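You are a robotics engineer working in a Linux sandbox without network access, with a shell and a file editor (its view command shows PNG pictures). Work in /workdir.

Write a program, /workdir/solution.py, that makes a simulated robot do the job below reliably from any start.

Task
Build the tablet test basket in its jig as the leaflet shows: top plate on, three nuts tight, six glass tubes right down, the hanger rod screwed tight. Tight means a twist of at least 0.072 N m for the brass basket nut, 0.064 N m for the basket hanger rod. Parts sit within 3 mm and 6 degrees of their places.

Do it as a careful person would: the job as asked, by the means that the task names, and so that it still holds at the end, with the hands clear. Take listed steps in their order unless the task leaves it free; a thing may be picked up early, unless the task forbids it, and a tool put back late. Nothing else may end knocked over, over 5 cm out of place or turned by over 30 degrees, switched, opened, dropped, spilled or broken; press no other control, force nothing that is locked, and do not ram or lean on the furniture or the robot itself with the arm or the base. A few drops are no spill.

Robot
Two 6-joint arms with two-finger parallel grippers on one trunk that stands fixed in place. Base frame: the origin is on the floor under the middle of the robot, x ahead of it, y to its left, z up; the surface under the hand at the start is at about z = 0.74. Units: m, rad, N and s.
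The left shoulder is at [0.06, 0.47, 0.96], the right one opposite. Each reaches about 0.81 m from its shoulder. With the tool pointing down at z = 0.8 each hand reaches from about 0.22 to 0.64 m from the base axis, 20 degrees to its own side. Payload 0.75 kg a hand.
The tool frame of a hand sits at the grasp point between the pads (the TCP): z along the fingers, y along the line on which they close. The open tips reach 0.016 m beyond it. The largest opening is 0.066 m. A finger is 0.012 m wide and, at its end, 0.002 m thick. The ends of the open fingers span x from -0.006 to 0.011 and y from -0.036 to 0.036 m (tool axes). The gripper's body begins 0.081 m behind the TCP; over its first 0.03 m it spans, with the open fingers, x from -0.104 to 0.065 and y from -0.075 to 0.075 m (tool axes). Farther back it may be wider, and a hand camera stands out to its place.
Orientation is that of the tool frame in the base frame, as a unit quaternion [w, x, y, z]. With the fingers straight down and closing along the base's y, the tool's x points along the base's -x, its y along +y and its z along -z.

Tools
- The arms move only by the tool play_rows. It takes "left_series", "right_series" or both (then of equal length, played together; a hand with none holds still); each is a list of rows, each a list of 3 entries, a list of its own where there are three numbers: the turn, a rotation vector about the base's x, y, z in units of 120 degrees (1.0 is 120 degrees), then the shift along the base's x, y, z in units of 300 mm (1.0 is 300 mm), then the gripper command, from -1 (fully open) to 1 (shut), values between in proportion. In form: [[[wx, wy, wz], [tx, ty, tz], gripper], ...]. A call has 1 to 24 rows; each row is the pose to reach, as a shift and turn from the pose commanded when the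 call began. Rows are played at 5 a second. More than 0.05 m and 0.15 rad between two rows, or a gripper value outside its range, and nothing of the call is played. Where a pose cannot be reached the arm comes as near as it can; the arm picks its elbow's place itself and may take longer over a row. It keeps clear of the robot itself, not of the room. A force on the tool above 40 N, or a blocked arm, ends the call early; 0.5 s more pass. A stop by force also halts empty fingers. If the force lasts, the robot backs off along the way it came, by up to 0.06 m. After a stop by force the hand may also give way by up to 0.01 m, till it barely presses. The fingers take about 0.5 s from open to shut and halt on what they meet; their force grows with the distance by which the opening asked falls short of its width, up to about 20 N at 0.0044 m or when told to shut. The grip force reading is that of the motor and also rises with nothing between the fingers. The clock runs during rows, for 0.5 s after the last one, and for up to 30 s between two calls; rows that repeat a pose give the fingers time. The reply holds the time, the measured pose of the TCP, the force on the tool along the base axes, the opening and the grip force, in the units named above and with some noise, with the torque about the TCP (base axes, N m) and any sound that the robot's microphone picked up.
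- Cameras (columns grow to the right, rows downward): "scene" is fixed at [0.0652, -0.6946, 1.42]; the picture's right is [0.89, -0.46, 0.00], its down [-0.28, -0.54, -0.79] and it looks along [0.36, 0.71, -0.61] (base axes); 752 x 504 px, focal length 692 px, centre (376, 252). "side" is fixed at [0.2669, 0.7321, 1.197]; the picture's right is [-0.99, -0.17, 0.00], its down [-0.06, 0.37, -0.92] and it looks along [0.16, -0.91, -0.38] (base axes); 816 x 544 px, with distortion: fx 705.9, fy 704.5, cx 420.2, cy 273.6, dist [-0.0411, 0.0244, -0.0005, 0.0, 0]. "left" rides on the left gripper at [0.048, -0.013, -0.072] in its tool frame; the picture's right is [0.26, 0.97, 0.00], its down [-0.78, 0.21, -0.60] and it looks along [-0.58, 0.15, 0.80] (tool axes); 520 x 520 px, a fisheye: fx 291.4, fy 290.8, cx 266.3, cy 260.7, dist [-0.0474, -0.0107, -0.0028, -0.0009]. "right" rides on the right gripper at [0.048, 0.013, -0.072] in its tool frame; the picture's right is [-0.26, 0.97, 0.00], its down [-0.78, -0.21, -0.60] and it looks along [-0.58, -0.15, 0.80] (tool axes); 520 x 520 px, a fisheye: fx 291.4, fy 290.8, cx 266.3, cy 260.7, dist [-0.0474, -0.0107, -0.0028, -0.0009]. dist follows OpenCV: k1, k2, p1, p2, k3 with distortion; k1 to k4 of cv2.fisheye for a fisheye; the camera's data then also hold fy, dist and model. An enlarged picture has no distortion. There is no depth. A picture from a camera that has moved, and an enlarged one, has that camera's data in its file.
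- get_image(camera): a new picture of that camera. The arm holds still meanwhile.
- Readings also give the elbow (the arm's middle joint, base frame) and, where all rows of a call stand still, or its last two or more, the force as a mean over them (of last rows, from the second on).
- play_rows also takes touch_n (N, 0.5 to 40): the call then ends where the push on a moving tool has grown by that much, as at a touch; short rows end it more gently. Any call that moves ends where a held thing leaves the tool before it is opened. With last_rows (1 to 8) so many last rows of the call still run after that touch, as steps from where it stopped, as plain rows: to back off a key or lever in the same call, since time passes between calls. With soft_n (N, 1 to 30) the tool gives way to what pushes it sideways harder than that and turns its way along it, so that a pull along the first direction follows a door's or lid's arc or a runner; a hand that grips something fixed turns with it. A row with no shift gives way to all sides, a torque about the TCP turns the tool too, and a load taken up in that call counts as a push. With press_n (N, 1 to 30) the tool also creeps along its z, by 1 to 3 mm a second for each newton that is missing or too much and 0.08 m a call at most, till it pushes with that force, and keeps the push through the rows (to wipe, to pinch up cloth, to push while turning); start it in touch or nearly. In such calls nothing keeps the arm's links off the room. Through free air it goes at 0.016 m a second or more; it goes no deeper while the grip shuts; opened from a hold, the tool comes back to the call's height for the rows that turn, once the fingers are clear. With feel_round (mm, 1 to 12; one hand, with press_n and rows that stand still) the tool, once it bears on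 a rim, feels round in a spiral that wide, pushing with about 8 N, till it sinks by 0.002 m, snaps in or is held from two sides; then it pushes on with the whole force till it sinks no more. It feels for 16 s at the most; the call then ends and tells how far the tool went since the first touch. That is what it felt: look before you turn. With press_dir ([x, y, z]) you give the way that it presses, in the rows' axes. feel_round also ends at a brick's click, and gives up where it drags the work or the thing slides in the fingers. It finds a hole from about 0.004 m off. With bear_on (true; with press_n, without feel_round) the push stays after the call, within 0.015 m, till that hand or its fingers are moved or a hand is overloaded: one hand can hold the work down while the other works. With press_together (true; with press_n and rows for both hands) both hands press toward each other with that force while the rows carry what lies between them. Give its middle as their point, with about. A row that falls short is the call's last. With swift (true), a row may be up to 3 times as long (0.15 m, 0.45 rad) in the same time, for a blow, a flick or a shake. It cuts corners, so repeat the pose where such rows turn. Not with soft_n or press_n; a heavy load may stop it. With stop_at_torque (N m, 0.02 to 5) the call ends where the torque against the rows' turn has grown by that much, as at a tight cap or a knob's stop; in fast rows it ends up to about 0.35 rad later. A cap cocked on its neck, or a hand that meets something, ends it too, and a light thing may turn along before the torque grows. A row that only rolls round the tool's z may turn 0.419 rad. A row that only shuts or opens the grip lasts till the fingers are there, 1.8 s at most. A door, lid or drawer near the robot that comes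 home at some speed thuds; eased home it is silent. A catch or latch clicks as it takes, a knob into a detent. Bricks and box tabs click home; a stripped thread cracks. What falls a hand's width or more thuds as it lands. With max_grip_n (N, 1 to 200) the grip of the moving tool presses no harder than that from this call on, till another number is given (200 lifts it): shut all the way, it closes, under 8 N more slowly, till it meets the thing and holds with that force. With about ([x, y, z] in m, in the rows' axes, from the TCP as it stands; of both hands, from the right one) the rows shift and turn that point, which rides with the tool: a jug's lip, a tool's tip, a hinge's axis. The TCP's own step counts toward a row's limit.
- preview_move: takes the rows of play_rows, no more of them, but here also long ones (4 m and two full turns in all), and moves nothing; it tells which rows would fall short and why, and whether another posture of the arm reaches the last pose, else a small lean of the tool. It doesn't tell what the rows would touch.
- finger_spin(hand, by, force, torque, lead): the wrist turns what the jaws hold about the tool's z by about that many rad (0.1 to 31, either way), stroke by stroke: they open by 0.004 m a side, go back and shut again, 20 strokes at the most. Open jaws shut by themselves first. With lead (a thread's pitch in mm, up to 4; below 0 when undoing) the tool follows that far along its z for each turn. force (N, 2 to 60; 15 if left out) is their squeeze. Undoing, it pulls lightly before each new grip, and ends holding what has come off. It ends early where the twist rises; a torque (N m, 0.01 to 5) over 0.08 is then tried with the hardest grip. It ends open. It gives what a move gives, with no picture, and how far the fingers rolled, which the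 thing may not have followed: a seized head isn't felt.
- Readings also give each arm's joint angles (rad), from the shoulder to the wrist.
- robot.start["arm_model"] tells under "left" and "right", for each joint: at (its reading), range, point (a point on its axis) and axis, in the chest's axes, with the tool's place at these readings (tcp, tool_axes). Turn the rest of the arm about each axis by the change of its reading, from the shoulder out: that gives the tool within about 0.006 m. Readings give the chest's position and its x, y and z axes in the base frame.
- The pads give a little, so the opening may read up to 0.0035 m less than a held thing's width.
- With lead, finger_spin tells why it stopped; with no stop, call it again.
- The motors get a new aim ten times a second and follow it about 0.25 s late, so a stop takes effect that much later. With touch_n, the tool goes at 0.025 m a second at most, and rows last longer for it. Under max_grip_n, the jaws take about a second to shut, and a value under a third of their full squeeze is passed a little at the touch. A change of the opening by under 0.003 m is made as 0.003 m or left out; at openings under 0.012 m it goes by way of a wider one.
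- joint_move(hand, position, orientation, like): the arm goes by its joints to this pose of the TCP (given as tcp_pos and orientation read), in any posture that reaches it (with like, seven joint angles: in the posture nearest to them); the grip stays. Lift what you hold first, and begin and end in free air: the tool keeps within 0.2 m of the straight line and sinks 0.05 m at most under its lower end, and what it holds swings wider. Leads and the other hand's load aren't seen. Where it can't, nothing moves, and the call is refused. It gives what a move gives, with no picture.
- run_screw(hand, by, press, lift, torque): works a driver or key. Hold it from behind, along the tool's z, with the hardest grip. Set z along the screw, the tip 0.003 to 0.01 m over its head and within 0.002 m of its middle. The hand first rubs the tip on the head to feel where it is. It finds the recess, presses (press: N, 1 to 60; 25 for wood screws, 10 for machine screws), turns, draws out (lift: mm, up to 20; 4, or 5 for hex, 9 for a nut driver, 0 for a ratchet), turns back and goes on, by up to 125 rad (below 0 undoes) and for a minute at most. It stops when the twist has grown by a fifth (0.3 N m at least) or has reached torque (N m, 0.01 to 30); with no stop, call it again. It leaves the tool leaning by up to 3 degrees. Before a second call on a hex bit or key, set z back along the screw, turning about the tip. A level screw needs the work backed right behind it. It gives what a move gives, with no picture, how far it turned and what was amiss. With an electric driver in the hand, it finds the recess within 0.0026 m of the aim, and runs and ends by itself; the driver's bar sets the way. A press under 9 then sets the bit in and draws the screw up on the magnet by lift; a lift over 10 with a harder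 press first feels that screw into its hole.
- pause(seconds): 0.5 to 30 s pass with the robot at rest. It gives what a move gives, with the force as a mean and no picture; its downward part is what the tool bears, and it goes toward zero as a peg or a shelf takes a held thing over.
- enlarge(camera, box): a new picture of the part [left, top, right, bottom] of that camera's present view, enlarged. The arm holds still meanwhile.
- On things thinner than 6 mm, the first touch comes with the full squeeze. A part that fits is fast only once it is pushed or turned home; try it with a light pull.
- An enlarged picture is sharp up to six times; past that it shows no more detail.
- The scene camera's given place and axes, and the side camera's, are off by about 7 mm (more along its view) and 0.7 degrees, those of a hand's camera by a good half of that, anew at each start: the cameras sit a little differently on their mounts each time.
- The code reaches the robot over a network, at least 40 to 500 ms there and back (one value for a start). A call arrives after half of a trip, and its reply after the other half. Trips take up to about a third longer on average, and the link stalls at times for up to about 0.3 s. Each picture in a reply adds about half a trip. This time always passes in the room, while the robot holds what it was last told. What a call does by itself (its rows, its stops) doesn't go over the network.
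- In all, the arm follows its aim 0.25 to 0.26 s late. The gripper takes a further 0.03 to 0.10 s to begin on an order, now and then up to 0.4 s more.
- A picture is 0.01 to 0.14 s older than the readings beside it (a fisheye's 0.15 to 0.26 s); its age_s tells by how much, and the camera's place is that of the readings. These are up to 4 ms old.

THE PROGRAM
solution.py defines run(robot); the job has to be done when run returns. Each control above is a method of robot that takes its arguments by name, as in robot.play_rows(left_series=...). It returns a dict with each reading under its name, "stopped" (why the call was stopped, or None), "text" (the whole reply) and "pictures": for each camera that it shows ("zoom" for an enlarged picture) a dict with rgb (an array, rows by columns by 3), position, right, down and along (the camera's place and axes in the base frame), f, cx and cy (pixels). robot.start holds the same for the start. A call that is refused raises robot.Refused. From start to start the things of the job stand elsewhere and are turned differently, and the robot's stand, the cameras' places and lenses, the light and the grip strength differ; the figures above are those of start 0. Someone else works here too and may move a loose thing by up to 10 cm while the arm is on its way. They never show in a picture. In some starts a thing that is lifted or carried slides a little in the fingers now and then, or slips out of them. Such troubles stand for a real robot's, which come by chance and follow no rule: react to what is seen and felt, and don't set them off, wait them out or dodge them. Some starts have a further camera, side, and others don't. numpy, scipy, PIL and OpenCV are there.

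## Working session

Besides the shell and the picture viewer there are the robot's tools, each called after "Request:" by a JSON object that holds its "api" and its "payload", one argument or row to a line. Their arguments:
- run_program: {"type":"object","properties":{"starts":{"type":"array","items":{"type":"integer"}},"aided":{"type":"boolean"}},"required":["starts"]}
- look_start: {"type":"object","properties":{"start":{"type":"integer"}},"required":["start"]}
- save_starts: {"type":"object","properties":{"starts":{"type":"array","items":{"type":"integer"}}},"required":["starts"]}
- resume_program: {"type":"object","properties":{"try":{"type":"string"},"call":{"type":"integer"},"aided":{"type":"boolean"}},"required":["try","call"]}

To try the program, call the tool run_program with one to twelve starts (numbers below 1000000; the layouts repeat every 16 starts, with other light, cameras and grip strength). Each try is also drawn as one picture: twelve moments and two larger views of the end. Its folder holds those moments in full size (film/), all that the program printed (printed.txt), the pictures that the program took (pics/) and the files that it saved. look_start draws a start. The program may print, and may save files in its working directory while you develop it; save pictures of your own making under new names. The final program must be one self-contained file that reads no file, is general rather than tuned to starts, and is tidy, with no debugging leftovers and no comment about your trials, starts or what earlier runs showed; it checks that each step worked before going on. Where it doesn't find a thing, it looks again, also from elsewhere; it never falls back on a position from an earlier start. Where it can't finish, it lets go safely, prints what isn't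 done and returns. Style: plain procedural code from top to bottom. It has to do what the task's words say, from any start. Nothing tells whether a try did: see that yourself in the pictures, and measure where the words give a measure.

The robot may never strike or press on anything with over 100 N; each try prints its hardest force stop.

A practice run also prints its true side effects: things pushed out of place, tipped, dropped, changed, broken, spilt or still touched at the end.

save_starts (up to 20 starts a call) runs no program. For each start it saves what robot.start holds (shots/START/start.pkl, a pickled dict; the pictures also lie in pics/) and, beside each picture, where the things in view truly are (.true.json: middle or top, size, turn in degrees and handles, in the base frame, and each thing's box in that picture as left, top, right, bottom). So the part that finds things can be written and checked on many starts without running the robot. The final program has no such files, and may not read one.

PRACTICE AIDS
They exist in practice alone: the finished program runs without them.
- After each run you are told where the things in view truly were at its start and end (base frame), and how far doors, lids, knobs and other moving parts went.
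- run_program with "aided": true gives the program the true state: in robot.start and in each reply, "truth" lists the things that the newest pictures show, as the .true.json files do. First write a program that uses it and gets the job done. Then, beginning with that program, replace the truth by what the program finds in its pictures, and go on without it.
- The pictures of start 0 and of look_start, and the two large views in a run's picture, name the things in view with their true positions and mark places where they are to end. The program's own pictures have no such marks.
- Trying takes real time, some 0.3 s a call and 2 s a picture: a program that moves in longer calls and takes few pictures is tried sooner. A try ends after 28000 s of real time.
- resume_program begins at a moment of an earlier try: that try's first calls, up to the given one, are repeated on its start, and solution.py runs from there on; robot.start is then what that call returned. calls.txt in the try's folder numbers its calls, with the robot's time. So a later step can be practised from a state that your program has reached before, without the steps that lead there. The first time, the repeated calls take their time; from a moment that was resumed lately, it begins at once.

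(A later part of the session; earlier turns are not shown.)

Request:
{"api": "run_program", "payload": {
  "starts": [64,65,66,67,68,69,70,71,73,74,76,78],
  "aided": false
}}

```text
start 64: the program ran to its end; ended at 1684 s after 794 calls; force stops 0; side effects: none; picture: runs/028_start64/film.png
truly, at the start (base frame, m): basket top plate middle [0.372, 0.099, 0.752], turned -99.0 degrees; glass basket tube middle [0.297, -0.075, 0.779], turned -32.0 degrees; glass basket tube middle [0.328, -0.172, 0.779], turned 83.0 degrees; glass basket tube middle [0.548, -0.341, 0.779], turned 119.0 degrees; glass basket tube middle [0.419, -0.103, 0.779], turned -3.0 degrees; glass basket tube middle [0.565, -0.235, 0.752], turned -91.0 degrees; glass basket tube middle [0.482, -0.277, 0.787], turned -90.0 degrees; brass basket nut middle [0.605, 0.151, 0.746], turned 25.0 degrees; brass basket nut middle [0.59, 0.212, 0.746], turned 140.0 degrees; brass basket nut middle [0.586, 0.076, 0.746], turned 34.0 degrees; basket hanger rod middle [0.544, 0.142, 0.79], turned 98.0 degrees; tube draining board middle [0.452, -0.225, 0.751], turned -90.0 degrees; basket frame middle [0.492, -0.02, 0.788], turned -90.0 degrees; hanger stand middle [0.544, 0.142, 0.753], turned -82.0 degrees; yellow hose plug middle [0.304, 0.451, 0.747], turned 180.0 degrees; red hose plug middle [0.418, 0.455, 0.747], turned 180.0 degrees
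truly, at the end (base frame, m): basket top plate middle [0.493, -0.02, 0.83], turned -90.0 degrees; glass basket tube middle [0.492, 0.009, 0.798], turned 0.0 degrees; glass basket tube middle [0.468, -0.034, 0.798], turned 103.0 degrees; glass basket tube middle [0.468, -0.005, 0.798], turned 180.0 degrees; glass basket tube middle [0.517, -0.006, 0.798], turned -13.0 degrees; glass basket tube middle [0.517, -0.034, 0.798], turned 131.0 degrees; glass basket tube middle [0.493, -0.048, 0.798], turned -80.0 degrees; brass basket nut middle [0.472, 0.016, 0.831], turned 37.0 degrees; brass basket nut middle [0.534, -0.02, 0.831], turned 109.0 degrees; brass basket nut middle [0.472, -0.055, 0.831], turned -16.0 degrees; basket hanger rod middle [0.493, -0.02, 0.882], turned 81.0 degrees; yellow hose plug middle [0.304, 0.451, 0.747], turned 180.0 degrees; white hose plug middle [0.342, 0.477, 0.747], turned 180.0 degrees; blue hose plug middle [0.38, 0.473, 0.747], turned 180.0 degrees; red hose plug middle [0.418, 0.455, 0.747], turned 180.0 degrees; tube draining board middle [0.452, -0.225, 0.751], turned -90.0 degrees
The basket is built.

start 65: the program ran to its end; ended at 1319 s after 635 calls; force stops 0; side effects: none; picture: runs/028_start65/film.png
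truly, at the start (base frame, m): basket top plate middle [0.34, 0.335, 0.752], turned -119.0 degrees; glass basket tube middle [0.389, 0.038, 0.761], turned 162.0 degrees; glass basket tube middle [0.379, -0.08, 0.787], turned -104.0 degrees; glass basket tube middle [0.288, -0.067, 0.779], turned 163.0 degrees; glass basket tube middle [0.345, 0.108, 0.779], turned -164.0 degrees; glass basket tube middle [0.421, -0.081, 0.787], turned -32.0 degrees; glass basket tube middle [0.425, -0.145, 0.787], turned -104.0 degrees; brass basket nut middle [0.369, 0.505, 0.746], turned 93.0 degrees; brass basket nut middle [0.43, 0.333, 0.746], turned 9.0 degrees; brass basket nut middle [0.448, 0.298, 0.746], turned 77.0 degrees; basket hanger rod middle [0.571, 0.336, 0.79], turned 124.0 degrees; tube draining board middle [0.408, -0.087, 0.751], turned -104.0 degrees; basket frame middle [0.442, 0.13, 0.788], turned -90.0 degrees; basket leaflet middle [0.698, 0.03, 0.873], turned -97.0 degrees; hanger stand middle [0.571, 0.336, 0.753], turned -56.0 degrees
truly, at the end (base frame, m): basket top plate middle [0.443, 0.129, 0.83], turned -90.0 degrees; glass basket tube middle [0.467, 0.144, 0.798], turned -176.0 degrees; glass basket tube middle [0.418, 0.115, 0.798], turned -82.0 degrees; glass basket tube middle [0.417, 0.144, 0.798], turned 145.0 degrees; glass basket tube middle [0.443, 0.101, 0.798], turned -73.0 degrees; glass basket tube middle [0.442, 0.158, 0.798], turned -141.0 degrees; glass basket tube middle [0.467, 0.115, 0.798], turned -2.0 degrees; brass basket nut middle [0.421, 0.165, 0.831], turned 26.0 degrees; brass basket nut middle [0.483, 0.13, 0.831], turned -11.0 degrees; brass basket nut middle [0.422, 0.094, 0.831], turned 25.0 degrees; basket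 hanger rod middle [0.443, 0.129, 0.882], turned 104.0 degrees; yellow hose plug middle [0.254, 0.601, 0.747], turned 180.0 degrees; red hose plug middle [0.368, 0.605, 0.747], turned 180.0 degrees; blue hose plug middle [0.33, 0.623, 0.747], turned 180.0 degrees; white hose plug middle [0.292, 0.627, 0.747], turned 180.0 degrees; hanger stand middle [0.571, 0.336, 0.753], turned -56.0 degrees
The basket is built.

start 66: the program ran to its end; ended at 1396 s after 723 calls; force stops 0; side effects: none; picture: runs/028_start66/film.png
truly, at the start (base frame, m): basket top plate middle [0.341, 0.294, 0.752], turned -59.0 degrees; glass basket tube middle [0.301, 0.018, 0.779], turned 159.0 degrees; glass basket tube middle [0.33, -0.101, 0.787], turned -90.0 degrees; glass basket tube middle [0.288, -0.218, 0.752], turned 90.0 degrees; glass basket tube middle [0.343, 0.069, 0.779], turned -59.0 degrees; glass basket tube middle [0.39, -0.102, 0.787], turned -90.0 degrees; glass basket tube middle [0.468, -0.138, 0.779], turned -24.0 degrees; brass basket nut middle [0.395, 0.44, 0.746], turned -48.0 degrees; brass basket nut middle [0.44, 0.251, 0.746], turned 72.0 degrees; brass basket nut middle [0.539, 0.201, 0.746], turned 54.0 degrees; basket hanger rod middle [0.532, 0.306, 0.79], turned 70.0 degrees; tube draining board middle [0.36, -0.102, 0.751], turned -90.0 degrees; basket frame middle [0.442, 0.13, 0.788], turned -90.0 degrees; hanger stand middle [0.532, 0.306, 0.753], turned -110.0 degrees; red hose plug middle [0.368, 0.605, 0.747], turned -180.0 degrees; basket leaflet middle [0.701, 0.199, 0.873], turned -96.0 degrees
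truly, at the end (base frame, m): basket top plate middle [0.442, 0.13, 0.83], turned -89.0 degrees; glass basket tube middle [0.441, 0.159, 0.798], turned -180.0 degrees; glass basket tube middle [0.417, 0.144, 0.798], turned 11.0 degrees; glass basket tube middle [0.442, 0.102, 0.798], turned 162.0 degrees; glass basket tube middle [0.467, 0.117, 0.798], turned 10.0 degrees; glass basket tube middle [0.466, 0.145, 0.798], turned -79.0 degrees; glass basket tube middle [0.417, 0.116, 0.798], turned -12.0 degrees; brass basket nut middle [0.422, 0.094, 0.831], turned -107.0 degrees; brass basket nut middle [0.421, 0.166, 0.831], turned -48.0 degrees; brass basket nut middle [0.483, 0.131, 0.831], turned 6.0 degrees; basket hanger rod middle [0.442, 0.13, 0.882], turned -4.0 degrees; yellow hose plug middle [0.254, 0.601, 0.747], turned -180.0 degrees; red hose plug middle [0.368, 0.605, 0.747], turned -180.0 degrees; blue hose plug middle [0.33, 0.623, 0.747], turned -180.0 degrees; white hose plug middle [0.292, 0.627, 0.747], turned -180.0 degrees; hanger stand middle [0.532, 0.306, 0.753], turned -110.0 degrees
The basket is built.

start 67: the program ran to its end; ended at 987 s after 594 calls; force stops 0; side effects: none; picture: runs/028_start67/film.png
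truly, at the start (base frame, m): basket top plate middle [0.355, 0.224, 0.752], turned -42.0 degrees; glass basket tube middle [0.295, 0.049, 0.787], turned 80.0 degrees; glass basket tube middle [0.311, -0.007, 0.787], turned -99.0 degrees; glass basket tube middle [0.303, -0.059, 0.787], turned -99.0 degrees; glass basket tube middle [0.541, 0.014, 0.779], turned -9.0 degrees; glass basket tube middle [0.371, -0.016, 0.787], turned -99.0 degrees; glass basket tube middle [0.607, -0.147, 0.779], turned 4.0 degrees; brass basket nut middle [0.517, 0.41, 0.746], turned 123.0 degrees; brass basket nut middle [0.553, 0.28, 0.746], turned 12.0 degrees; brass basket nut middle [0.448, 0.359, 0.746], turned -138.0 degrees; basket hanger rod middle [0.587, 0.337, 0.79], turned 87.0 degrees; tube draining board middle [0.341, -0.012, 0.751], turned -99.0 degrees; basket frame middle [0.492, 0.13, 0.788], turned -90.0 degrees
truly, at the end (base frame, m): basket top plate middle [0.493, 0.13, 0.83], turned -89.0 degrees; glass basket tube middle [0.467, 0.144, 0.798], turned 60.0 degrees; glass basket tube middle [0.492, 0.158, 0.798], turned -50.0 degrees; glass basket tube middle [0.468, 0.115, 0.798], turned -68.0 degrees; glass basket tube middle [0.517, 0.144, 0.798], turned -20.0 degrees; glass basket tube middle [0.493, 0.101, 0.798], turned -7.0 degrees; glass basket tube middle [0.517, 0.116, 0.798], turned 114.0 degrees; brass basket nut middle [0.533, 0.131, 0.831], turned 77.0 degrees; brass basket nut middle [0.471, 0.165, 0.831], turned -59.0 degrees; brass basket nut middle [0.472, 0.094, 0.831], turned 172.0 degrees; basket hanger rod middle [0.493, 0.13, 0.882], turned 54.0 degrees; yellow hose plug middle [0.304, 0.601, 0.747], turned 180.0 degrees; white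 hose plug middle [0.342, 0.627, 0.747], turned 180.0 degrees; blue hose plug middle [0.38, 0.623, 0.747], turned 180.0 degrees; red hose plug middle [0.418, 0.605, 0.747], turned 180.0 degrees; hanger stand middle [0.588, 0.336, 0.753], turned -93.0 degrees
The basket is built.

start 68: the program ran to its end; ended at 1174 s after 618 calls; force stops 0; side effects: none; picture: runs/028_start68/film.png
truly, at the start (base frame, m): basket top plate middle [0.363, 0.247, 0.752], turned -103.0 degrees; glass basket tube middle [0.269, 0.062, 0.779], turned -41.0 degrees; glass basket tube middle [0.332, -0.126, 0.787], turned -106.0 degrees; glass basket tube middle [0.297, -0.173, 0.787], turned 42.0 degrees; glass basket tube middle [0.491, -0.007, 0.779], turned -133.0 degrees; glass basket tube middle [0.467, -0.152, 0.752], turned 74.0 degrees; glass basket tube middle [0.376, -0.192, 0.787], turned -106.0 degrees; brass basket nut middle [0.479, 0.348, 0.746], turned 77.0 degrees; brass basket nut middle [0.571, 0.321, 0.746], turned -50.0 degrees; brass basket nut middle [0.494, 0.187, 0.746], turned -110.0 degrees; basket hanger rod middle [0.49, 0.241, 0.79], turned 88.0 degrees; hanger stand middle [0.49, 0.241, 0.753], turned -92.0 degrees; basket frame middle [0.442, 0.08, 0.788], turned -90.0 degrees; tube draining board middle [0.361, -0.134, 0.751], turned -106.0 degrees; basket leaflet middle [0.673, -0.023, 0.873], turned -97.0 degrees; red hose plug middle [0.368, 0.555, 0.747], turned 180.0 degrees
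truly, at the end (base frame, m): basket top plate middle [0.442, 0.08, 0.83], turned -89.0 degrees; glass basket tube middle [0.467, 0.066, 0.798], turned 61.0 degrees; glass basket tube middle [0.467, 0.095, 0.798], turned -115.0 degrees; glass basket tube middle [0.443, 0.052, 0.798], turned 2.0 degrees; glass basket tube middle [0.441, 0.109, 0.798], turned -114.0 degrees; glass basket tube middle [0.418, 0.065, 0.798], turned -140.0 degrees; glass basket tube middle [0.417, 0.094, 0.798], turned -126.0 degrees; brass basket nut middle [0.483, 0.08, 0.831], turned 39.0 degrees; brass basket nut middle [0.422, 0.044, 0.831], turned -124.0 degrees; brass basket nut middle [0.421, 0.115, 0.831], turned 71.0 degrees; basket hanger rod middle [0.442, 0.08, 0.882], turned 58.0 degrees; yellow hose plug middle [0.254, 0.551, 0.747], turned 180.0 degrees; red hose plug middle [0.368, 0.555, 0.747], turned 180.0 degrees; blue hose plug middle [0.33, 0.573, 0.747], turned 180.0 degrees; white hose plug middle [0.292, 0.577, 0.747], turned 180.0 degrees; hanger stand middle [0.49, 0.241, 0.753], turned -92.0 degrees
The basket is built.

start 69: the program ran to its end; ended at 1051 s after 607 calls; force stops 0; side effects: none; picture: runs/028_start69/film.png
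truly, at the start (base frame, m): basket top plate middle [0.293, 0.216, 0.752], turned 9.0 degrees; glass basket tube middle [0.277, -0.105, 0.787], turned -83.0 degrees; glass basket tube middle [0.283, -0.157, 0.787], turned -83.0 degrees; glass basket tube middle [0.289, -0.209, 0.787], turned -83.0 degrees; glass basket tube middle [0.484, 0.064, 0.779], turned -36.0 degrees; glass basket tube middle [0.471, -0.144, 0.779], turned 156.0 degrees; glass basket tube middle [0.348, -0.202, 0.787], turned -83.0 degrees; brass basket nut middle [0.452, 0.418, 0.746], turned -151.0 degrees; brass basket nut middle [0.388, 0.299, 0.746], turned 9.0 degrees; brass basket nut middle [0.284, 0.11, 0.746], turned 99.0 degrees; basket hanger rod middle [0.461, 0.193, 0.79], turned 88.0 degrees; tube draining board middle [0.313, -0.154, 0.751], turned -83.0 degrees; basket frame middle [0.392, 0.08, 0.788], turned -90.0 degrees; hanger stand middle [0.461, 0.193, 0.753], turned -92.0 degrees; basket leaflet middle [0.633, -0.025, 0.873], turned -88.0 degrees; red hose plug middle [0.318, 0.555, 0.747], turned 180.0 degrees
truly, at the end (base frame, m): basket top plate middle [0.393, 0.08, 0.83], turned 31.0 degrees; glass basket tube middle [0.417, 0.094, 0.798], turned -92.0 degrees; glass basket tube middle [0.368, 0.066, 0.798], turned -53.0 degrees; glass basket tube middle [0.367, 0.094, 0.798], turned -83.0 degrees; glass basket tube middle [0.417, 0.066, 0.798], turned 14.0 degrees; glass basket tube middle [0.393, 0.051, 0.798], turned 150.0 degrees; glass basket tube middle [0.392, 0.109, 0.798], turned 4.0 degrees; brass basket nut middle [0.433, 0.08, 0.831], turned 154.0 degrees; brass basket nut middle [0.371, 0.115, 0.831], turned -26.0 degrees; brass basket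 nut middle [0.372, 0.044, 0.831], turned 64.0 degrees; basket hanger rod middle [0.393, 0.08, 0.882], turned 54.0 degrees; red hose plug middle [0.318, 0.555, 0.747], turned 180.0 degrees; blue hose plug middle [0.28, 0.573, 0.747], turned 180.0 degrees; yellow hose plug middle [0.204, 0.551, 0.747], turned 180.0 degrees; white hose plug middle [0.242, 0.577, 0.747], turned 180.0 degrees; tube draining board middle [0.313, -0.154, 0.751], turned -83.0 degrees
The basket is built.

start 70: the program ran to its end; ended at 1159 s after 584 calls; force stops 0; side effects: none; picture: runs/028_start70/film.png
truly, at the start (base frame, m): basket top plate middle [0.366, 0.323, 0.752], turned 20.0 degrees; glass basket tube middle [0.422, 0.027, 0.787], turned -90.0 degrees; glass basket tube middle [0.373, 0.03, 0.779], turned 109.0 degrees; glass basket tube middle [0.359, -0.049, 0.779], turned -62.0 degrees; glass basket tube middle [0.567, 0.075, 0.779], turned 123.0 degrees; glass basket tube middle [0.482, -0.025, 0.787], turned -90.0 degrees; glass basket tube middle [0.619, -0.066, 0.779], turned 64.0 degrees; brass basket nut middle [0.457, 0.351, 0.746], turned 160.0 degrees; brass basket nut middle [0.612, 0.288, 0.746], turned 122.0 degrees; brass basket nut middle [0.544, 0.267, 0.746], turned 113.0 degrees; basket hanger rod middle [0.549, 0.348, 0.79], turned 89.0 degrees; tube draining board middle [0.452, -0.025, 0.751], turned -90.0 degrees; basket frame middle [0.492, 0.18, 0.788], turned -90.0 degrees; hanger stand middle [0.549, 0.348, 0.753], turned -91.0 degrees
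truly, at the end (base frame, m): basket top plate middle [0.492, 0.18, 0.83], turned 31.0 degrees; glass basket tube middle [0.517, 0.166, 0.798], turned -29.0 degrees; glass basket tube middle [0.491, 0.209, 0.798], turned 120.0 degrees; glass basket tube middle [0.516, 0.195, 0.798], turned -80.0 degrees; glass basket tube middle [0.467, 0.194, 0.798], turned -155.0 degrees; glass basket tube middle [0.492, 0.152, 0.798], turned -8.0 degrees; glass basket tube middle [0.467, 0.166, 0.798], turned 86.0 degrees; brass basket nut middle [0.533, 0.18, 0.831], turned 136.0 degrees; brass basket nut middle [0.472, 0.144, 0.831], turned 92.0 degrees; brass basket nut middle [0.471, 0.215, 0.831], turned 148.0 degrees; basket hanger rod middle [0.492, 0.18, 0.882], turned 16.0 degrees; yellow hose plug middle [0.304, 0.651, 0.747], turned 180.0 degrees; hanger stand middle [0.549, 0.349, 0.753], turned -91.0 degrees; white hose plug middle [0.342, 0.677, 0.747], turned 180.0 degrees; red hose plug middle [0.418, 0.655, 0.747], turned 180.0 degrees; blue hose plug middle [0.38, 0.673, 0.747], turned 180.0 degrees
The basket is built.

start 71: the program ran to its end; ended at 1058 s after 603 calls; force stops 0; side effects: none; picture: runs/028_start71/film.png
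truly, at the start (base frame, m): basket top plate middle [0.363, 0.112, 0.752], turned 110.0 degrees; glass basket tube middle [0.322, -0.2, 0.787], turned 144.0 degrees; glass basket tube middle [0.307, -0.261, 0.787], turned -64.0 degrees; glass basket tube middle [0.362, -0.391, 0.779], turned 68.0 degrees; glass basket tube middle [0.535, -0.16, 0.779], turned 20.0 degrees; glass basket tube middle [0.361, -0.234, 0.787], turned -64.0 degrees; glass basket tube middle [0.384, -0.281, 0.787], turned -64.0 degrees; brass basket nut middle [0.485, 0.271, 0.746], turned 73.0 degrees; brass basket nut middle [0.495, 0.198, 0.746], turned -80.0 degrees; brass basket nut middle [0.479, 0.069, 0.746], turned 105.0 degrees; basket hanger rod middle [0.565, -0.02, 0.79], turned 96.0 degrees; basket frame middle [0.442, -0.07, 0.788], turned -90.0 degrees; tube draining board middle [0.334, -0.248, 0.751], turned -64.0 degrees; hanger stand middle [0.565, -0.02, 0.753], turned -84.0 degrees; basket leaflet middle [0.71, 0.015, 0.873], turned -90.0 degrees; red hose plug middle [0.368, 0.405, 0.747], turned -180.0 degrees
truly, at the end (base frame, m): basket top plate middle [0.442, -0.071, 0.83], turned 151.0 degrees; glass basket tube middle [0.418, -0.085, 0.798], turned -155.0 degrees; glass basket tube middle [0.417, -0.056, 0.798], turned -43.0 degrees; glass basket tube middle [0.467, -0.056, 0.798], turned 51.0 degrees; glass basket tube middle [0.467, -0.084, 0.798], turned 41.0 degrees; glass basket tube middle [0.442, -0.099, 0.798], turned -61.0 degrees; glass basket tube middle [0.442, -0.041, 0.798], turned 28.0 degrees; brass basket nut middle [0.422, -0.106, 0.831], turned -4.0 degrees; brass basket nut middle [0.483, -0.069, 0.831], turned -142.0 degrees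; brass basket nut middle [0.421, -0.035, 0.831], turned 79.0 degrees; basket hanger rod middle [0.442, -0.071, 0.882], turned 114.0 degrees; white hose plug middle [0.292, 0.427, 0.747], turned -180.0 degrees; blue hose plug middle [0.33, 0.423, 0.747], turned -180.0 degrees; yellow hose plug middle [0.254, 0.401, 0.747], turned -180.0 degrees; red hose plug middle [0.368, 0.405, 0.747], turned -180.0 degrees; tube draining board middle [0.334, -0.248, 0.751], turned -64.0 degrees
The basket is built.

start 73: the program ran to its end; ended at 1473 s after 701 calls; force stops 0; side effects: none; picture: runs/028_start73/film.png
truly, at the start (base frame, m): basket top plate middle [0.351, 0.133, 0.752], turned -136.0 degrees; glass basket tube middle [0.493, -0.178, 0.787], turned -1.0 degrees; glass basket tube middle [0.476, -0.216, 0.787], turned -93.0 degrees; glass basket tube middle [0.371, -0.205, 0.779], turned 48.0 degrees; glass basket tube middle [0.485, -0.113, 0.757], turned 87.0 degrees; glass basket tube middle [0.555, -0.227, 0.787], turned 144.0 degrees; glass basket tube middle [0.533, -0.271, 0.787], turned -93.0 degrees; brass basket nut middle [0.48, 0.331, 0.746], turned 111.0 degrees; brass basket nut middle [0.61, 0.14, 0.746], turned 87.0 degrees; brass basket nut middle [0.593, 0.095, 0.746], turned -17.0 degrees; basket hanger rod middle [0.589, 0.244, 0.79], turned 83.0 degrees; basket frame middle [0.492, 0.03, 0.788], turned -90.0 degrees; tube draining board middle [0.506, -0.218, 0.751], turned -93.0 degrees; hanger stand middle [0.589, 0.244, 0.753], turned -97.0 degrees
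truly, at the end (base frame, m): basket top plate middle [0.493, 0.029, 0.83], turned -90.0 degrees; glass basket tube middle [0.492, 0.001, 0.798], turned 0.0 degrees; glass basket tube middle [0.468, 0.044, 0.798], turned -84.0 degrees; glass basket tube middle [0.493, 0.058, 0.798], turned 97.0 degrees; glass basket tube middle [0.517, 0.044, 0.798], turned -54.0 degrees; glass basket tube middle [0.468, 0.015, 0.798], turned 166.0 degrees; glass basket tube middle [0.517, 0.015, 0.798], turned -30.0 degrees; brass basket nut middle [0.533, 0.03, 0.831], turned 75.0 degrees; brass basket nut middle [0.472, -0.006, 0.831], turned -53.0 degrees; brass basket nut middle [0.472, 0.065, 0.831], turned -3.0 degrees; basket hanger rod middle [0.493, 0.029, 0.882], turned 43.0 degrees; yellow hose plug middle [0.304, 0.501, 0.747], turned 180.0 degrees; white hose plug middle [0.342, 0.527, 0.747], turned 180.0 degrees; blue hose plug middle [0.38, 0.523, 0.747], turned 180.0 degrees; red hose plug middle [0.418, 0.505, 0.747], turned 180.0 degrees; tube draining board middle [0.506, -0.218, 0.751], turned -93.0 degrees
The basket is built.

start 74: the program ran to its end; ended at 1174 s after 640 calls; force stops 0; side effects: none; picture: runs/028_start74/film.png
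truly, at the start (base frame, m): basket top plate middle [0.38, 0.348, 0.752], turned 85.0 degrees; glass basket tube middle [0.299, 0.038, 0.779], turned 110.0 degrees; glass basket tube middle [0.436, -0.062, 0.787], turned -85.0 degrees; glass basket tube middle [0.447, -0.204, 0.779], turned -131.0 degrees; glass basket tube middle [0.531, 0.076, 0.753], turned -180.0 degrees; glass basket tube middle [0.496, -0.057, 0.787], turned -85.0 degrees; glass basket tube middle [0.46, -0.139, 0.787], turned 19.0 degrees; brass basket nut middle [0.508, 0.458, 0.746], turned -59.0 degrees; brass basket nut middle [0.437, 0.251, 0.746], turned 58.0 degrees; brass basket nut middle [0.544, 0.226, 0.746], turned -59.0 degrees; basket hanger rod middle [0.525, 0.335, 0.79], turned 94.0 degrees; tube draining board middle [0.466, -0.059, 0.751], turned -85.0 degrees; basket frame middle [0.442, 0.13, 0.788], turned -90.0 degrees; hanger stand middle [0.525, 0.335, 0.753], turned -86.0 degrees; basket leaflet middle [0.689, 0.254, 0.873], turned -93.0 degrees
truly, at the end (base frame, m): basket top plate middle [0.442, 0.13, 0.83], turned 29.0 degrees; glass basket tube middle [0.442, 0.101, 0.798], turned 39.0 degrees; glass basket tube middle [0.417, 0.116, 0.798], turned -74.0 degrees; glass basket tube middle [0.466, 0.115, 0.798], turned -42.0 degrees; glass basket tube middle [0.467, 0.144, 0.798], turned 179.0 degrees; glass basket tube middle [0.417, 0.145, 0.798], turned -125.0 degrees; glass basket tube middle [0.442, 0.158, 0.798], turned 99.0 degrees; brass basket nut middle [0.422, 0.166, 0.831], turned -108.0 degrees; brass basket nut middle [0.483, 0.129, 0.831], turned 66.0 degrees; brass basket nut middle [0.421, 0.095, 0.831], turned -112.0 degrees; basket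 hanger rod middle [0.442, 0.13, 0.882], turned 62.0 degrees; yellow hose plug middle [0.254, 0.601, 0.747], turned 180.0 degrees; red hose plug middle [0.368, 0.605, 0.747], turned 180.0 degrees; blue hose plug middle [0.33, 0.623, 0.747], turned 180.0 degrees; white hose plug middle [0.292, 0.627, 0.747], turned 180.0 degrees; hanger stand middle [0.526, 0.335, 0.753], turned -86.0 degrees
The basket is built.

start 76: the program ran to its end; ended at 1342 s after 746 calls; force stops 0; side effects: none; picture: runs/028_start76/film.png
truly, at the start (base frame, m): basket top plate middle [0.339, 0.189, 0.752], turned -161.0 degrees; glass basket tube middle [0.35, -0.099, 0.787], turned -92.0 degrees; glass basket tube middle [0.349, -0.151, 0.787], turned -92.0 degrees; glass basket tube middle [0.374, -0.279, 0.779], turned 136.0 degrees; glass basket tube middle [0.496, -0.076, 0.779], turned 42.0 degrees; glass basket tube middle [0.409, -0.153, 0.787], turned -92.0 degrees; glass basket tube middle [0.512, -0.216, 0.779], turned -56.0 degrees; brass basket nut middle [0.349, 0.315, 0.746], turned 60.0 degrees; brass basket nut middle [0.563, 0.14, 0.746], turned -20.0 degrees; brass basket nut middle [0.551, 0.076, 0.746], turned -131.0 degrees; basket hanger rod middle [0.579, 0.205, 0.79], turned 100.0 degrees; basket frame middle [0.442, 0.03, 0.788], turned -90.0 degrees; hanger stand middle [0.579, 0.205, 0.753], turned -80.0 degrees; tube draining board middle [0.379, -0.152, 0.751], turned -92.0 degrees; red hose plug middle [0.368, 0.505, 0.747], turned 180.0 degrees; yellow hose plug middle [0.254, 0.501, 0.747], turned 180.0 degrees
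truly, at the end (base frame, m): basket top plate middle [0.442, 0.03, 0.83], turned 151.0 degrees; glass basket tube middle [0.468, 0.016, 0.798], turned -31.0 degrees; glass basket tube middle [0.467, 0.044, 0.798], turned -92.0 degrees; glass basket tube middle [0.418, 0.016, 0.798], turned 165.0 degrees; glass basket tube middle [0.418, 0.044, 0.798], turned 41.0 degrees; glass basket tube middle [0.443, 0.002, 0.798], turned -102.0 degrees; glass basket tube middle [0.442, 0.059, 0.798], turned -6.0 degrees; brass basket nut middle [0.484, 0.03, 0.831], turned -19.0 degrees; brass basket nut middle [0.422, -0.006, 0.831], turned -113.0 degrees; brass basket nut middle [0.422, 0.065, 0.831], turned -109.0 degrees; basket hanger rod middle [0.442, 0.03, 0.882], turned 69.0 degrees; yellow hose plug middle [0.254, 0.501, 0.747], turned 180.0 degrees; blue hose plug middle [0.33, 0.523, 0.747], turned 180.0 degrees; white hose plug middle [0.292, 0.527, 0.747], turned 180.0 degrees; red hose plug middle [0.368, 0.505, 0.747], turned 180.0 degrees; tube draining board middle [0.379, -0.152, 0.751], turned -92.0 degrees
The basket is built.

start 78: the program ran to its end; ended at 1469 s after 704 calls; force stops 0; side effects: none; picture: runs/028_start78/film.png
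truly, at the start (base frame, m): basket top plate middle [0.357, 0.27, 0.752], turned -138.0 degrees; glass basket tube middle [0.341, -0.115, 0.787], turned -60.0 degrees; glass basket tube middle [0.388, -0.158, 0.787], turned 49.0 degrees; glass basket tube middle [0.325, -0.243, 0.752], turned -60.0 degrees; glass basket tube middle [0.537, -0.037, 0.779], turned 119.0 degrees; glass basket tube middle [0.439, -0.112, 0.787], turned 94.0 degrees; glass basket tube middle [0.645, -0.167, 0.779], turned 26.0 degrees; brass basket nut middle [0.483, 0.392, 0.746], turned -32.0 degrees; brass basket nut middle [0.465, 0.235, 0.746], turned -81.0 degrees; brass basket nut middle [0.398, 0.146, 0.746], turned -75.0 degrees; basket hanger rod middle [0.57, 0.29, 0.79], turned 103.0 degrees; tube draining board middle [0.393, -0.145, 0.751], turned -60.0 degrees; basket frame middle [0.492, 0.08, 0.788], turned -90.0 degrees; hanger stand middle [0.57, 0.29, 0.753], turned -77.0 degrees
truly, at the end (base frame, m): basket top plate middle [0.492, 0.081, 0.83], turned -90.0 degrees; glass basket tube middle [0.517, 0.066, 0.798], turned 8.0 degrees; glass basket tube middle [0.468, 0.095, 0.798], turned 48.0 degrees; glass basket tube middle [0.468, 0.066, 0.798], turned 39.0 degrees; glass basket tube middle [0.492, 0.109, 0.798], turned -160.0 degrees; glass basket tube middle [0.517, 0.095, 0.798], turned 84.0 degrees; glass basket tube middle [0.493, 0.052, 0.798], turned 27.0 degrees; brass basket nut middle [0.533, 0.08, 0.831], turned -94.0 degrees; brass basket nut middle [0.472, 0.116, 0.831], turned -102.0 degrees; brass basket nut middle [0.472, 0.045, 0.831], turned -98.0 degrees; basket hanger rod middle [0.492, 0.081, 0.882], turned 70.0 degrees; yellow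 hose plug middle [0.304, 0.551, 0.747], turned -180.0 degrees; white hose plug middle [0.342, 0.577, 0.747], turned -180.0 degrees; blue hose plug middle [0.38, 0.573, 0.747], turned -180.0 degrees; red hose plug middle [0.418, 0.555, 0.747], turned -180.0 degrees; tube draining board middle [0.393, -0.145, 0.751], turned -60.0 degrees
The basket is built.
```

```bash
cd /workdir/runs; for d in 028_*; do echo "== $d"; grep -E "survey|False|None|NONE|lost|slide|replan|left the tool|sound|REFUSED|free_hand" $d/dev.txt | grep -v -E "^\S+ \S+ \S+ +turn" | cut -c1-170; done
```

```text
== 028_start64
[136 184s cpu25] survey ['j'] tube(330,-169) tube(298,-73) tube(551,-337) tube(420,-99) nut(587,217) nut(585,81) plate(371,103) tube(484,-273) nut(602,156) rod(543,147) t
[325 717s cpu37] PLAN nut NONE
[325 717s cpu42] PLAN nut left slide tilt 10 cost 4.2 from [543. 147. 790.] to [525. 177. 745.] grip 78
[335 742s cpu42] move_one False
[408 829s cpu61] survey ['j', 'p', 'n', 'n'] tube(551,-337) tube(329,-169) tube(420,-99) tube(297,-72) nut(585,81) tube(484,-273) rod(525,176) tube(568,-230,lying)
[693 1420s cpu105]     snag 65 False
[693 1420s cpu105]   enter False []
== 028_start65
[136 208s cpu25] survey ['j'] tube(355,116) tube(301,-60) nut(371,514) nut(436,343) nut(454,308) tube(440,-136) plate(346,343) tube(392,-71) tube(435,-72) rod(576,348) tu
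[392 806s cpu49]     settle False [ 1.72 -1.16  0.99]
== 028_start66
[136 193s cpu26] survey ['j'] nut(443,253) nut(396,442) tube(473,-137) nut(542,203) plate(344,295) tube(305,19) tube(348,71) tube(395,-101) rod(535,308) tube(335,-101) tu
[221 400s cpu33]   find_again None ['0.00']
[221 400s cpu33]   fetch lost w 27.6 g 0.0 F [-2.   1.6  1.4]
[221 400s cpu33]   free_hand None w 27.6
[223 403s cpu33] move_one False
[296 494s cpu50] survey ['j', 'p', 'n'] nut(499,242) tube(472,-138) tube(305,19) nut(542,203) tube(395,-100) tube(347,71) rod(534,308) tube(335,-100) tube(293,-217,lying)
[512 970s cpu76]     settle False [-1.63 -0.83 -1.9 ]
== 028_start67
[136 154s cpu14] survey ['j'] tube(599,-158) tube(536,4) tube(365,-24) tube(289,42) plate(352,216) nut(517,400) nut(551,269) tube(297,-66) tube(306,-14) nut(447,350) rod(
== 028_start68
[136 180s cpu26] survey ['j'] tube(481,-12) plate(355,243) tube(286,-176) tube(260,59) nut(486,181) nut(564,315) tube(321,-129) tube(365,-196) rod(483,235) nut(472,342) t
[477 881s cpu59]     settle False [-0.98 -2.45 -8.36]
== 028_start69
[136 157s cpu14] survey ['j'] nut(469,416) tube(499,61) nut(300,107) tube(487,-146) nut(404,297) plate(309,214) tube(365,-203) tube(299,-159) tube(305,-210) rod(478,190) 
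== 028_start70
[133 192s cpu13] survey ['j'] tube(572,79) nut(616,291) nut(549,270) nut(461,353) tube(377,34) tube(624,-61) tube(365,-45) plate(370,325) rod(553,351) tube(487,-21) tube(
== 028_start71
[142 170s cpu16] survey ['j'] tube(529,-156) tube(358,-387) nut(477,274) nut(472,72) nut(488,201) plate(356,115) tube(356,-231) tube(379,-278) tube(317,-198) rod(559,-16)
[244 380s cpu24]   enter False []
== 028_start73
[136 170s cpu26] survey ['j'] tube(379,-205) nut(597,94) nut(616,140) tube(563,-227) tube(541,-271) plate(357,132) tube(483,-216) tube(501,-178) nut(486,330) rod(596,243)
[401 870s cpu46]     settle False [0.17 0.34 3.25]
[610 1243s cpu89]     settle False [ 0.11 -1.63  0.14]
== 028_start74
[136 168s cpu25] survey ['j'] nut(440,255) tube(455,-200) tube(467,-136) nut(509,462) plate(382,351) nut(547,231) tube(305,41) tube(503,-53) rod(529,340) tube(443,-59) tu
== 028_start76
[136 164s cpu12] survey ['j'] tube(358,-286) tube(498,-226) tube(484,-85) nut(345,308) tube(395,-161) nut(556,129) plate(333,182) tube(335,-158) nut(542,64) tube(338,-106
[160 208s cpu15]   find_again None ['0.00']
[160 208s cpu15]   fetch lost w 27.7 g 0.0 F [-1.4  2.1  0.7]
[160 208s cpu15]   free_hand None w 27.7
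[162 211s cpu15] move_one False
[235 285s cpu22] survey ['j', 'p'] tube(358,-286) nut(555,129) nut(542,65) tube(497,-226) tube(395,-161) nut(403,364) tube(484,-85) tube(335,-158) rod(573,194) tube(338,-
[540 954s cpu52]     settle False [-0.7   1.58 -0.49]
== 028_start78
[136 182s cpu24] survey ['j'] nut(467,228) nut(399,139) tube(535,-45) tube(642,-176) plate(360,263) tube(385,-163) nut(488,384) tube(436,-119) tube(338,-119) rod(573,281)
[495 1010s cpu58]     seat None ['0.30']
```

```bash
cd /workdir/runs; grep -h -E "turn \(.*True" 028_*/dev.txt | awk '{for(i=1;i<=NF;i++) if($i=="Mz") printf "%s/%s ", $(i+1), $(i+3)} END{print ""}' | fold -w 200; grep -E "STROKES|turn|regrip|screw_down|inspect" 028_start64/dev.txt | tail -32 | cut -c1-190
```

```text
-0.05/-0.05 0.03/0.01 -0.02/0.01 0.00/-0.01 0.03/-0.01 0.05/-0.05 0.11/0.01 0.06/-0.01 0.05/-0.05 0.01/-0.01 -0.01/0.01 0.04/-0.04 0.01/-0.01 0.00/0.00 0.00/-0.00 0.06/-0.06 0.02/-0.02 0.00/-0.00 -0.0
1/0.01 0.00/0.00 -0.06/0.06 0.03/-0.03 0.02/-0.02 -0.01/0.01 -0.01/0.01 0.00/-0.00 0.06/-0.06 0.06/-0.06 0.01/-0.01 -0.02/0.02 0.05/-0.05 0.00/0.00 0.05/-0.05 0.03/-0.03 -0.04/0.04 0.01/-0.01 0.01/-0.
01 -0.02/0.02 -0.05/0.05 -0.03/0.03 -0.01/0.01 -0.01/0.01 -0.02/0.02 -0.02/0.02 0.06/-0.06 -0.04/0.04 -0.04/0.04 -0.05/0.05 0.00/0.00 -0.03/0.03 0.00/0.00 0.00/0.00 0.01/-0.01 0.04/-0.04 -0.03/0.03 -0
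.02/0.02 0.01/-0.01 0.02/-0.02 -0.01/-0.00 0.03/-0.01 -0.03/0.03 0.05/-0.05 -0.04/0.04 -0.04/0.04 0.04/-0.00 -0.05/-0.04 0.10/-0.08 0.08/-0.08 -0.02/0.02 -0.02/0.02 0.09/0.07 -0.10/0.07 0.04/-0.04 0.0
3/-0.03 0.01/-0.01 -0.04/0.04 -0.02/0.02 0.01/-0.01 -0.03/0.03 0.04/-0.04 0.07/-0.04 -0.01/-0.01 0.00/-0.01 0.02/0.01 0.01/-0.01 -0.02/0.02 -0.07/-0.04 -0.04/0.08 0.15/-0.01 0.01/0.03 0.03/0.02 0.07/-
0.09 0.03/-0.03 0.02/-0.02 0.12/-0.06 -0.01/-0.02 
[757 1552s cpu108]     regrip True h 2.9 [-0.48 -0.38 -1.52] w 20.0 F [ 2.2  1.2 -0.6] Mz 0.01 roll -0.02 
[758 1556s cpu108]     turn (np.float64(1.92), False) h 1.2 [-0.88  0.6   0.03] w 20.0 F [-6.  -8.8 -0.4] Mz 0.09 roll -0.02 []
[759 1560s cpu108]     regrip True h 2.7 [-0.45 -0.5  -0.2 ] w 20.5 F [ 2.7  0.7 -0.6] Mz 0.05 roll -0.01 
[760 1564s cpu108]     turn (np.float64(1.92), False) h 1.0 [-0.77  1.2   1.4 ] w 20.5 F [-6.7 -8.   0.8] Mz 0.05 roll 0.08 []
[761 1568s cpu108]     regrip True h 2.5 [0.24 0.16 2.42] w 20.3 F [5.8 3.2 3. ] Mz 0.08 roll 0.00 
[762 1572s cpu108]     turn (np.float64(1.92), False) h 0.8 [-0.37  1.07  3.86] w 20.3 F [-6.7 -8.6  2. ] Mz 0.04 roll 0.02 []
[763 1575s cpu108]     regrip True h 2.3 [-0.19  0.01 -0.23] w 20.0 F [-2.7 -2.2  0. ] Mz 0.04 roll -0.01 
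[764 1580s cpu108]     turn (np.float64(1.92), False) h 0.6 [-0.64  0.84  1.  ] w 20.0 F [-4.6 -8.9  1.2] Mz 0.07 roll 0.08 []
[765 1584s cpu108]     regrip True h 2.1 [ 0.22 -0.38 -1.26] w 20.5 F [3.4 1.8 0. ] Mz 0.00 roll 0.01 
[766 1589s cpu108]     turn (np.float64(1.92), False) h 0.4 [-0.86  0.8   0.49] w 20.5 F [-6.1 -8.1 -0.4] Mz 0.07 roll 0.03 []
[767 1593s cpu108]     regrip True h 1.9 [-0.51  0.29 -1.13] w 20.3 F [5.7 2.4 1. ] Mz 0.05 roll 0.09 
[768 1596s cpu108]     turn (np.float64(1.92), False) h 0.1 [-0.15  0.99  0.51] w 20.3 F [-5.7 -9.2  0.5] Mz 0.08 roll 0.08 []
[769 1600s cpu108]     regrip True h 1.6 [-0.33 -0.3  -1.03] w 20.0 F [-3.7 -2.7 -0.1] Mz -0.09 roll 0.07 
[770 1605s cpu108]     turn (np.float64(1.92), False) h -0.1 [-1.18  1.06  0.29] w 20.0 F [-6.9 -9.1  0.9] Mz 0.07 roll -0.01 []
[771 1610s cpu108]     regrip True h 1.4 [-0.07  0.25  0.61] w 20.5 F [4.6 3.  1.1] Mz 0.07 roll -0.00 
[772 1613s cpu108]     turn (np.float64(1.92), False) h -0.3 [-0.94  1.03  2.15] w 20.5 F [-6.1 -8.5  1.3] Mz 0.06 roll 0.11 []
[773 1617s cpu108]     regrip True h 1.2 [-0.14  0.12  0.32] w 20.3 F [-2.3 -0.7 -0.6] Mz 0.01 roll 0.02 
[774 1622s cpu108]     turn (np.float64(1.91), False) h -0.5 [-0.54  0.96  2.  ] w 20.3 F [-6.  -8.8 -0.4] Mz 0.04 roll 0.02 []
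[775 1626s cpu108]     regrip True h 1.0 [-0.01 -0.4  -0.08] w 20.0 F [0.8 1.5 0.2] Mz 0.10 roll 0.02 
[776 1630s cpu108]     turn (np.float64(1.92), False) h -0.7 [-0.88  1.19  1.55] w 20.0 F [-4.5 -6.1  0.6] Mz 0.04 roll -0.06 []
[777 1634s cpu108]     regrip True h 0.8 [-0.55  0.09 -0.29] w 20.5 F [-0.3 -0.9 -0.7] Mz 0.05 roll 0.03 
[778 1640s cpu108]     turn (np.float64(1.92), False) h -0.9 [-1.09  0.9   0.85] w 20.5 F [-6.7 -9.   0.6] Mz 0.08 roll 0.01 []
[779 1644s cpu108]     regrip True h 0.6 [-0.6  -0.02 -0.56] w 20.3 F [4.5 3.3 0.1] Mz 0.08 roll -0.01 
[780 1648s cpu108]     turn (np.float64(1.92), False) h -1.1 [-0.78  1.11  0.98] w 20.3 F [-6.8 -8.8  0.8] Mz 0.09 roll -0.02 []
[781 1652s cpu108]     regrip True h 0.4 [-0.2  -0.19  0.78] w 20.3 F [ 5.1  3.1 -0.4] Mz 0.07 roll 0.05 
[782 1657s cpu108]     turn (np.float64(1.92), False) h -1.4 [-0.97  1.53  2.21] w 20.3 F [-4.8 -7.8  0.4] Mz 0.04 roll 0.04 []
[783 1661s cpu108]     regrip True h 0.1 [-0.52 -0.84 -0.47] w 20.5 F [-0.7  0.   0.1] Mz 0.01 roll -0.03 
[785 1668s cpu108]     turn (np.float64(1.42), True) h -1.5 [1.12 1.89 1.51] w 20.5 F [-3.  -4.1  0.4] Mz 0.11 roll 0.01 []
[786 1671s cpu108]     regrip True h 0.0 [1.05 0.96 0.98] w 20.3 F [-1.4 -2.2 -0.2] Mz -0.06 roll 0.02 
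[788 1673s cpu108]     turn (np.float64(0.18), True) h -1.5 [2.88 2.26 2.61] w 20.0 F [-3.5 -2.6 -2. ] Mz 0.06 roll -0.01 []
[793 1679s cpu109]   inspect [-0.17  0.76  0.2  -0.66  0.35 -0.  ] ['0.86', '0.75', '0.31'] []
[793 1679s cpu109] screw_down True []
```

```bash
cd /workdir/runs; for s in 32 35 38; do grep -E "turn \(|screw_down" 026_start$s/dev.txt | grep -B3 "screw_down" | cut -c1-200; done | head -60
```

```text
[239 435s cpu31]     turn (np.float64(1.74), False) h -1.5 [-0.57  0.53  1.52] w 13.8 F [-6.9 -8.3  1.6] Mz 0.19 roll -0.07 [([0.533, -0.02, 0.831], 126.0, 0)]
[242 441s cpu31]     turn (np.float64(0.34), True) h -1.5 [-1.31 -1.7   1.14] w 13.8 F [-1.3 -0.1  0.1] Mz 0.04 roll -0.05 [([0.532, -0.02, 0.833], 115.0, 1)]
[245 447s cpu31]     turn (np.float64(0.29), True) h -1.5 [3.08 1.58 2.15] w 13.9 F [-1.9 -1.2  0. ] Mz 0.11 roll -0.02 [([0.534, -0.019, 0.831], 114.0, 0)]
[250 451s cpu32] screw_down True [([0.533, -0.02, 0.831], 114.0, 0)]
--
[398 747s cpu64]     turn (np.float64(2.43), False) h -1.5 [2.05 2.4  0.83] w 13.8 F [-9.9 10.4  2.6] Mz 0.10 roll -0.02 [([0.472, 0.015, 0.831], 15.0, 0)]
[401 754s cpu64]     turn (np.float64(0.6), True) h -1.5 [-0.41  2.27  2.89] w 13.9 F [ 0.9 -1.5  0.6] Mz 0.10 roll -0.00 [([0.472, 0.017, 0.832], -12.0, 0)]
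[404 759s cpu64]     turn (np.float64(0.13), True) h -1.5 [ 2.21 -1.27 -0.39] w 13.9 F [-3.4  1.7 -0.1] Mz -0.01 roll -0.01 [([0.472, 0.016, 0.831], -14.0, 0)]
[409 763s cpu64] screw_down True [([0.472, 0.016, 0.831], -14.0, 0)]
--
[465 902s cpu69]     turn (np.float64(2.97), False) h -1.3 [0.56 1.32 0.24] w 14.0 F [-5.8 -5.4  0.8] Mz 0.05 roll -0.01 [([0.472, -0.056, 0.831], 142.0, 0)]
[468 910s cpu69]     turn (np.float64(1.93), True) h -1.5 [-0.62  0.96 -0.02] w 14.2 F [-0.8 -1.1  0.8] Mz 0.11 roll -0.10 [([0.471, -0.055, 0.831], 24.0, 0)]
[471 914s cpu69]     turn (np.float64(0.36), True) h -1.5 [-0.69  0.81 -0.2 ] w 13.9 F [-1.5 -2.1 -1.3] Mz 0.01 roll -0.01 [([0.471, -0.055, 0.831], 25.0, 0)]
[476 919s cpu69] screw_down True [([0.471, -0.055, 0.831], 25.0, 0)]
--
[771 1506s cpu120]     turn (np.float64(1.91), False) h -1.5 [ 0.43 -0.24  2.67] w 20.2 F [-3.6 -6.5  0.1] Mz 0.26 roll -0.15 [([0.492, -0.02, 0.882], 65.0, 0)]
[774 1513s cpu120]     turn (np.float64(0.41), True) h -1.5 [-0.01 -1.69  1.45] w 20.2 F [ 1.8  2.1 -0.5] Mz 0.08 roll 0.02 [([0.492, -0.021, 0.882], 66.0, 0)]
[777 1518s cpu120]     turn (np.float64(0.03), True) h -1.5 [0.96 0.6  1.68] w 20.3 F [-1.8 -1.4  1.3] Mz 0.00 roll 0.02 [([0.492, -0.02, 0.882], 67.0, 0)]
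[782 1522s cpu120] screw_down True [([0.492, -0.02, 0.882], 67.0, 0)]
[209 382s cpu20]     turn (np.float64(4.71), False) h -1.5 [0.18 0.42 2.53] w 14.1 F [ 7.1 -6.2 -0.1] Mz 0.03 roll -0.03 [([0.534, 0.13, 0.831], -168.0, 0)]
[212 390s cpu20]     turn (np.float64(0.36), True) h -1.5 [0.03 0.24 1.27] w 14.1 F [ 1.7 -1.1  0.1] Mz 0.03 roll -0.03 [([0.534, 0.13, 0.831], 170.0, 1)]
[215 396s cpu20]     turn (np.float64(0.4), True) h -1.5 [-1.4   0.05  1.77] w 14.1 F [-0.1 -1.4 -0.3] Mz 0.02 roll -0.02 [([0.532, 0.13, 0.832], 168.0, 1)]
[220 401s cpu20] screw_down True [([0.533, 0.13, 0.831], 168.0, 0)]
--
[355 658s cpu31]     turn (np.float64(4.71), False) h -1.5 [-0.74  0.64  0.28] w 14.1 F [ 7.5 -6.3 -1.1] Mz 0.10 roll -0.10 [([0.471, 0.095, 0.831], 92.0, 0)]
[358 666s cpu31]     turn (np.float64(0.33), True) h -1.5 [0.79 0.47 0.67] w 14.1 F [ 3.3 -2.6  1.2] Mz 0.10 roll -0.10 [([0.472, 0.094, 0.831], 71.0, 0)]
[361 672s cpu31]     turn (np.float64(0.37), True) h -1.5 [ 0.01 -0.07  0.92] w 14.1 F [ 2.3 -1.8  0.8] Mz 0.05 roll -0.05 [([0.471, 0.095, 0.831], 70.0, 0)]
[366 677s cpu31] screw_down True [([0.471, 0.094, 0.831], 70.0, 0)]
--
[416 806s cpu34]     turn (np.float64(4.71), False) h -1.5 [-0.41  0.33  0.18] w 14.1 F [ 3.5 -4.1 -4.6] Mz 0.04 roll -0.04 [([0.472, 0.166, 0.831], -33.0, 0)]
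[419 814s cpu34]     turn (np.float64(0.28), True) h -1.5 [0.91 0.61 0.5 ] w 14.1 F [ 0.8  0.  -0.4] Mz 0.04 roll -0.04 [([0.472, 0.165, 0.831], -50.0, 0)]
[422 820s cpu34]     turn (np.float64(0.36), True) h -1.5 [ 0.55 -0.87  1.52] w 14.1 F [-2.1  1.6  1.1] Mz -0.04 roll 0.04 [([0.471, 0.165, 0.831], -55.0, 0)]
[427 825s cpu34] screw_down True [([0.471, 0.165, 0.831], -55.0, 0)]
--
[766 1505s cpu101]     turn (np.float64(4.71), False) h -1.5 [-1.13  0.08 -0.99] w 20.5 F [ 8.  -5.3 -0.9] Mz 0.08 roll -0.08 [([0.492, 0.13, 0.882], 66.0, 0)]
[769 1512s cpu101]     turn (np.float64(0.41), True) h -1.5 [-0.1   0.29 -0.61] w 20.5 F [ 1.3 -1.2 -0.1] Mz 0.00 roll 0.00 [([0.492, 0.13, 0.882], 48.0, 0)]
[772 1518s cpu101]     turn (np.float64(0.1), True) h -1.5 [-0.06 -0.08  0.8 ] w 20.5 F [-2.6  2.4  0.5] Mz -0.02 roll 0.02 [([0.492, 0.13, 0.882], 53.0, 0)]
[777 1523s cpu102] screw_down True [([0.492, 0.13, 0.882], 53.0, 0)]
[298 422s cpu26]     turn (np.float64(4.71), False) h -1.5 [-0.81 -0.64  0.1 ] w 14.1 F [ 4.3 -2.9 -3.4] Mz -0.02 roll 0.02 [([0.533, 0.18, 0.831], 155.0, 0)]
[301 429s cpu26]     turn (np.float64(0.52), True) h -1.5 [ 0.67  1.73 -0.16] w 14.1 F [ 3.  -1.3  0.4] Mz 0.01 roll -0.01 [([0.533, 0.18, 0.831], 125.0, 0)]
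[304 434s cpu26]     turn (np.float64(0.11), True) h -1.5 [ 0.32 -0.36  1.16] w 14.7 F [ 2.3 -1.4  1. ] Mz 0.03 roll -0.03 [([0.533, 0.18, 0.831], 117.0, 0)]
[309 438s cpu26] screw_down True [([0.533, 0.18, 0.831], 117.0, 0)]
--
[359 553s cpu29]     turn (np.float64(4.71), False) h -1.5 [-1.07 -0.95  0.42] w 14.1 F [ 5.2 -4.7 -0.4] Mz 0.04 roll -0.04 [([0.472, 0.144, 0.831], 100.0, 0)]
[362 561s cpu29]     turn (np.float64(0.66), True) h -1.5 [ 0.82  0.15 -0.12] w 14.1 F [ 2.7 -1.5  1.6] Mz 0.02 roll -0.02 [([0.472, 0.144, 0.831], 63.0, 0)]
[365 566s cpu29]     turn (np.float64(0.05), True) h -1.5 [0.15 0.16 1.91] w 14.4 F [ 1.7 -1.2  0.5] Mz 0.06 roll -0.06 [([0.472, 0.145, 0.831], 61.0, 0)]
[370 570s cpu30] screw_down True [([0.472, 0.145, 0.831], 61.0, 0)]
--
[418 685s cpu32]     turn (np.float64(4.71), False) h -1.5 [-0.43 -0.52 -0.18] w 14.7 F [ 4.4 -3.5 -3.4] Mz -0.02 roll 0.02 [([0.471, 0.215, 0.831], 170.0, 0)]
[421 694s cpu32]     turn (np.float64(1.05), True) h -1.5 [1.27 1.   0.25] w 14.4 F [-1.9  0.5 -0.3] Mz 0.03 roll -0.03 [([0.472, 0.215, 0.831], 104.0, 0)]
[424 698s cpu32]     turn (np.float64(0.21), True) h -1.5 [ 0.77 -0.94  2.08] w 14.1 F [ 3.5 -1.2  0.7] Mz 0.08 roll -0.08 [([0.471, 0.215, 0.831], 96.0, 0)]
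[429 703s cpu33] screw_down True [([0.472, 0.215, 0.831], 96.0, 0)]
--
[756 1236s cpu81]     turn (np.float64(4.71), False) h -1.5 [-1.    0.19  0.14] w 20.5 F [ 1.5 -1.3 -5.4] Mz 0.06 roll -0.06 [([0.492, 0.18, 0.882], 80.0, 0)]
[759 1244s cpu81]     turn (np.float64(0.4), True) h -1.5 [-0.03  0.52  0.85] w 20.2 F [-4.8  3.2 -0.2] Mz -0.05 roll 0.05 [([0.492, 0.18, 0.882], 60.0, 0)]
[762 1249s cpu81]     turn (np.float64(0.06), True) h -1.5 [0.2  0.19 1.  ] w 20.2 F [ 1.8 -1.4 -0.4] Mz -0.01 roll 0.01 [([0.492, 0.18, 0.882], 66.0, 0)]
[767 1253s cpu82] screw_down True [([0.492, 0.18, 0.882], 66.0, 0)]
```

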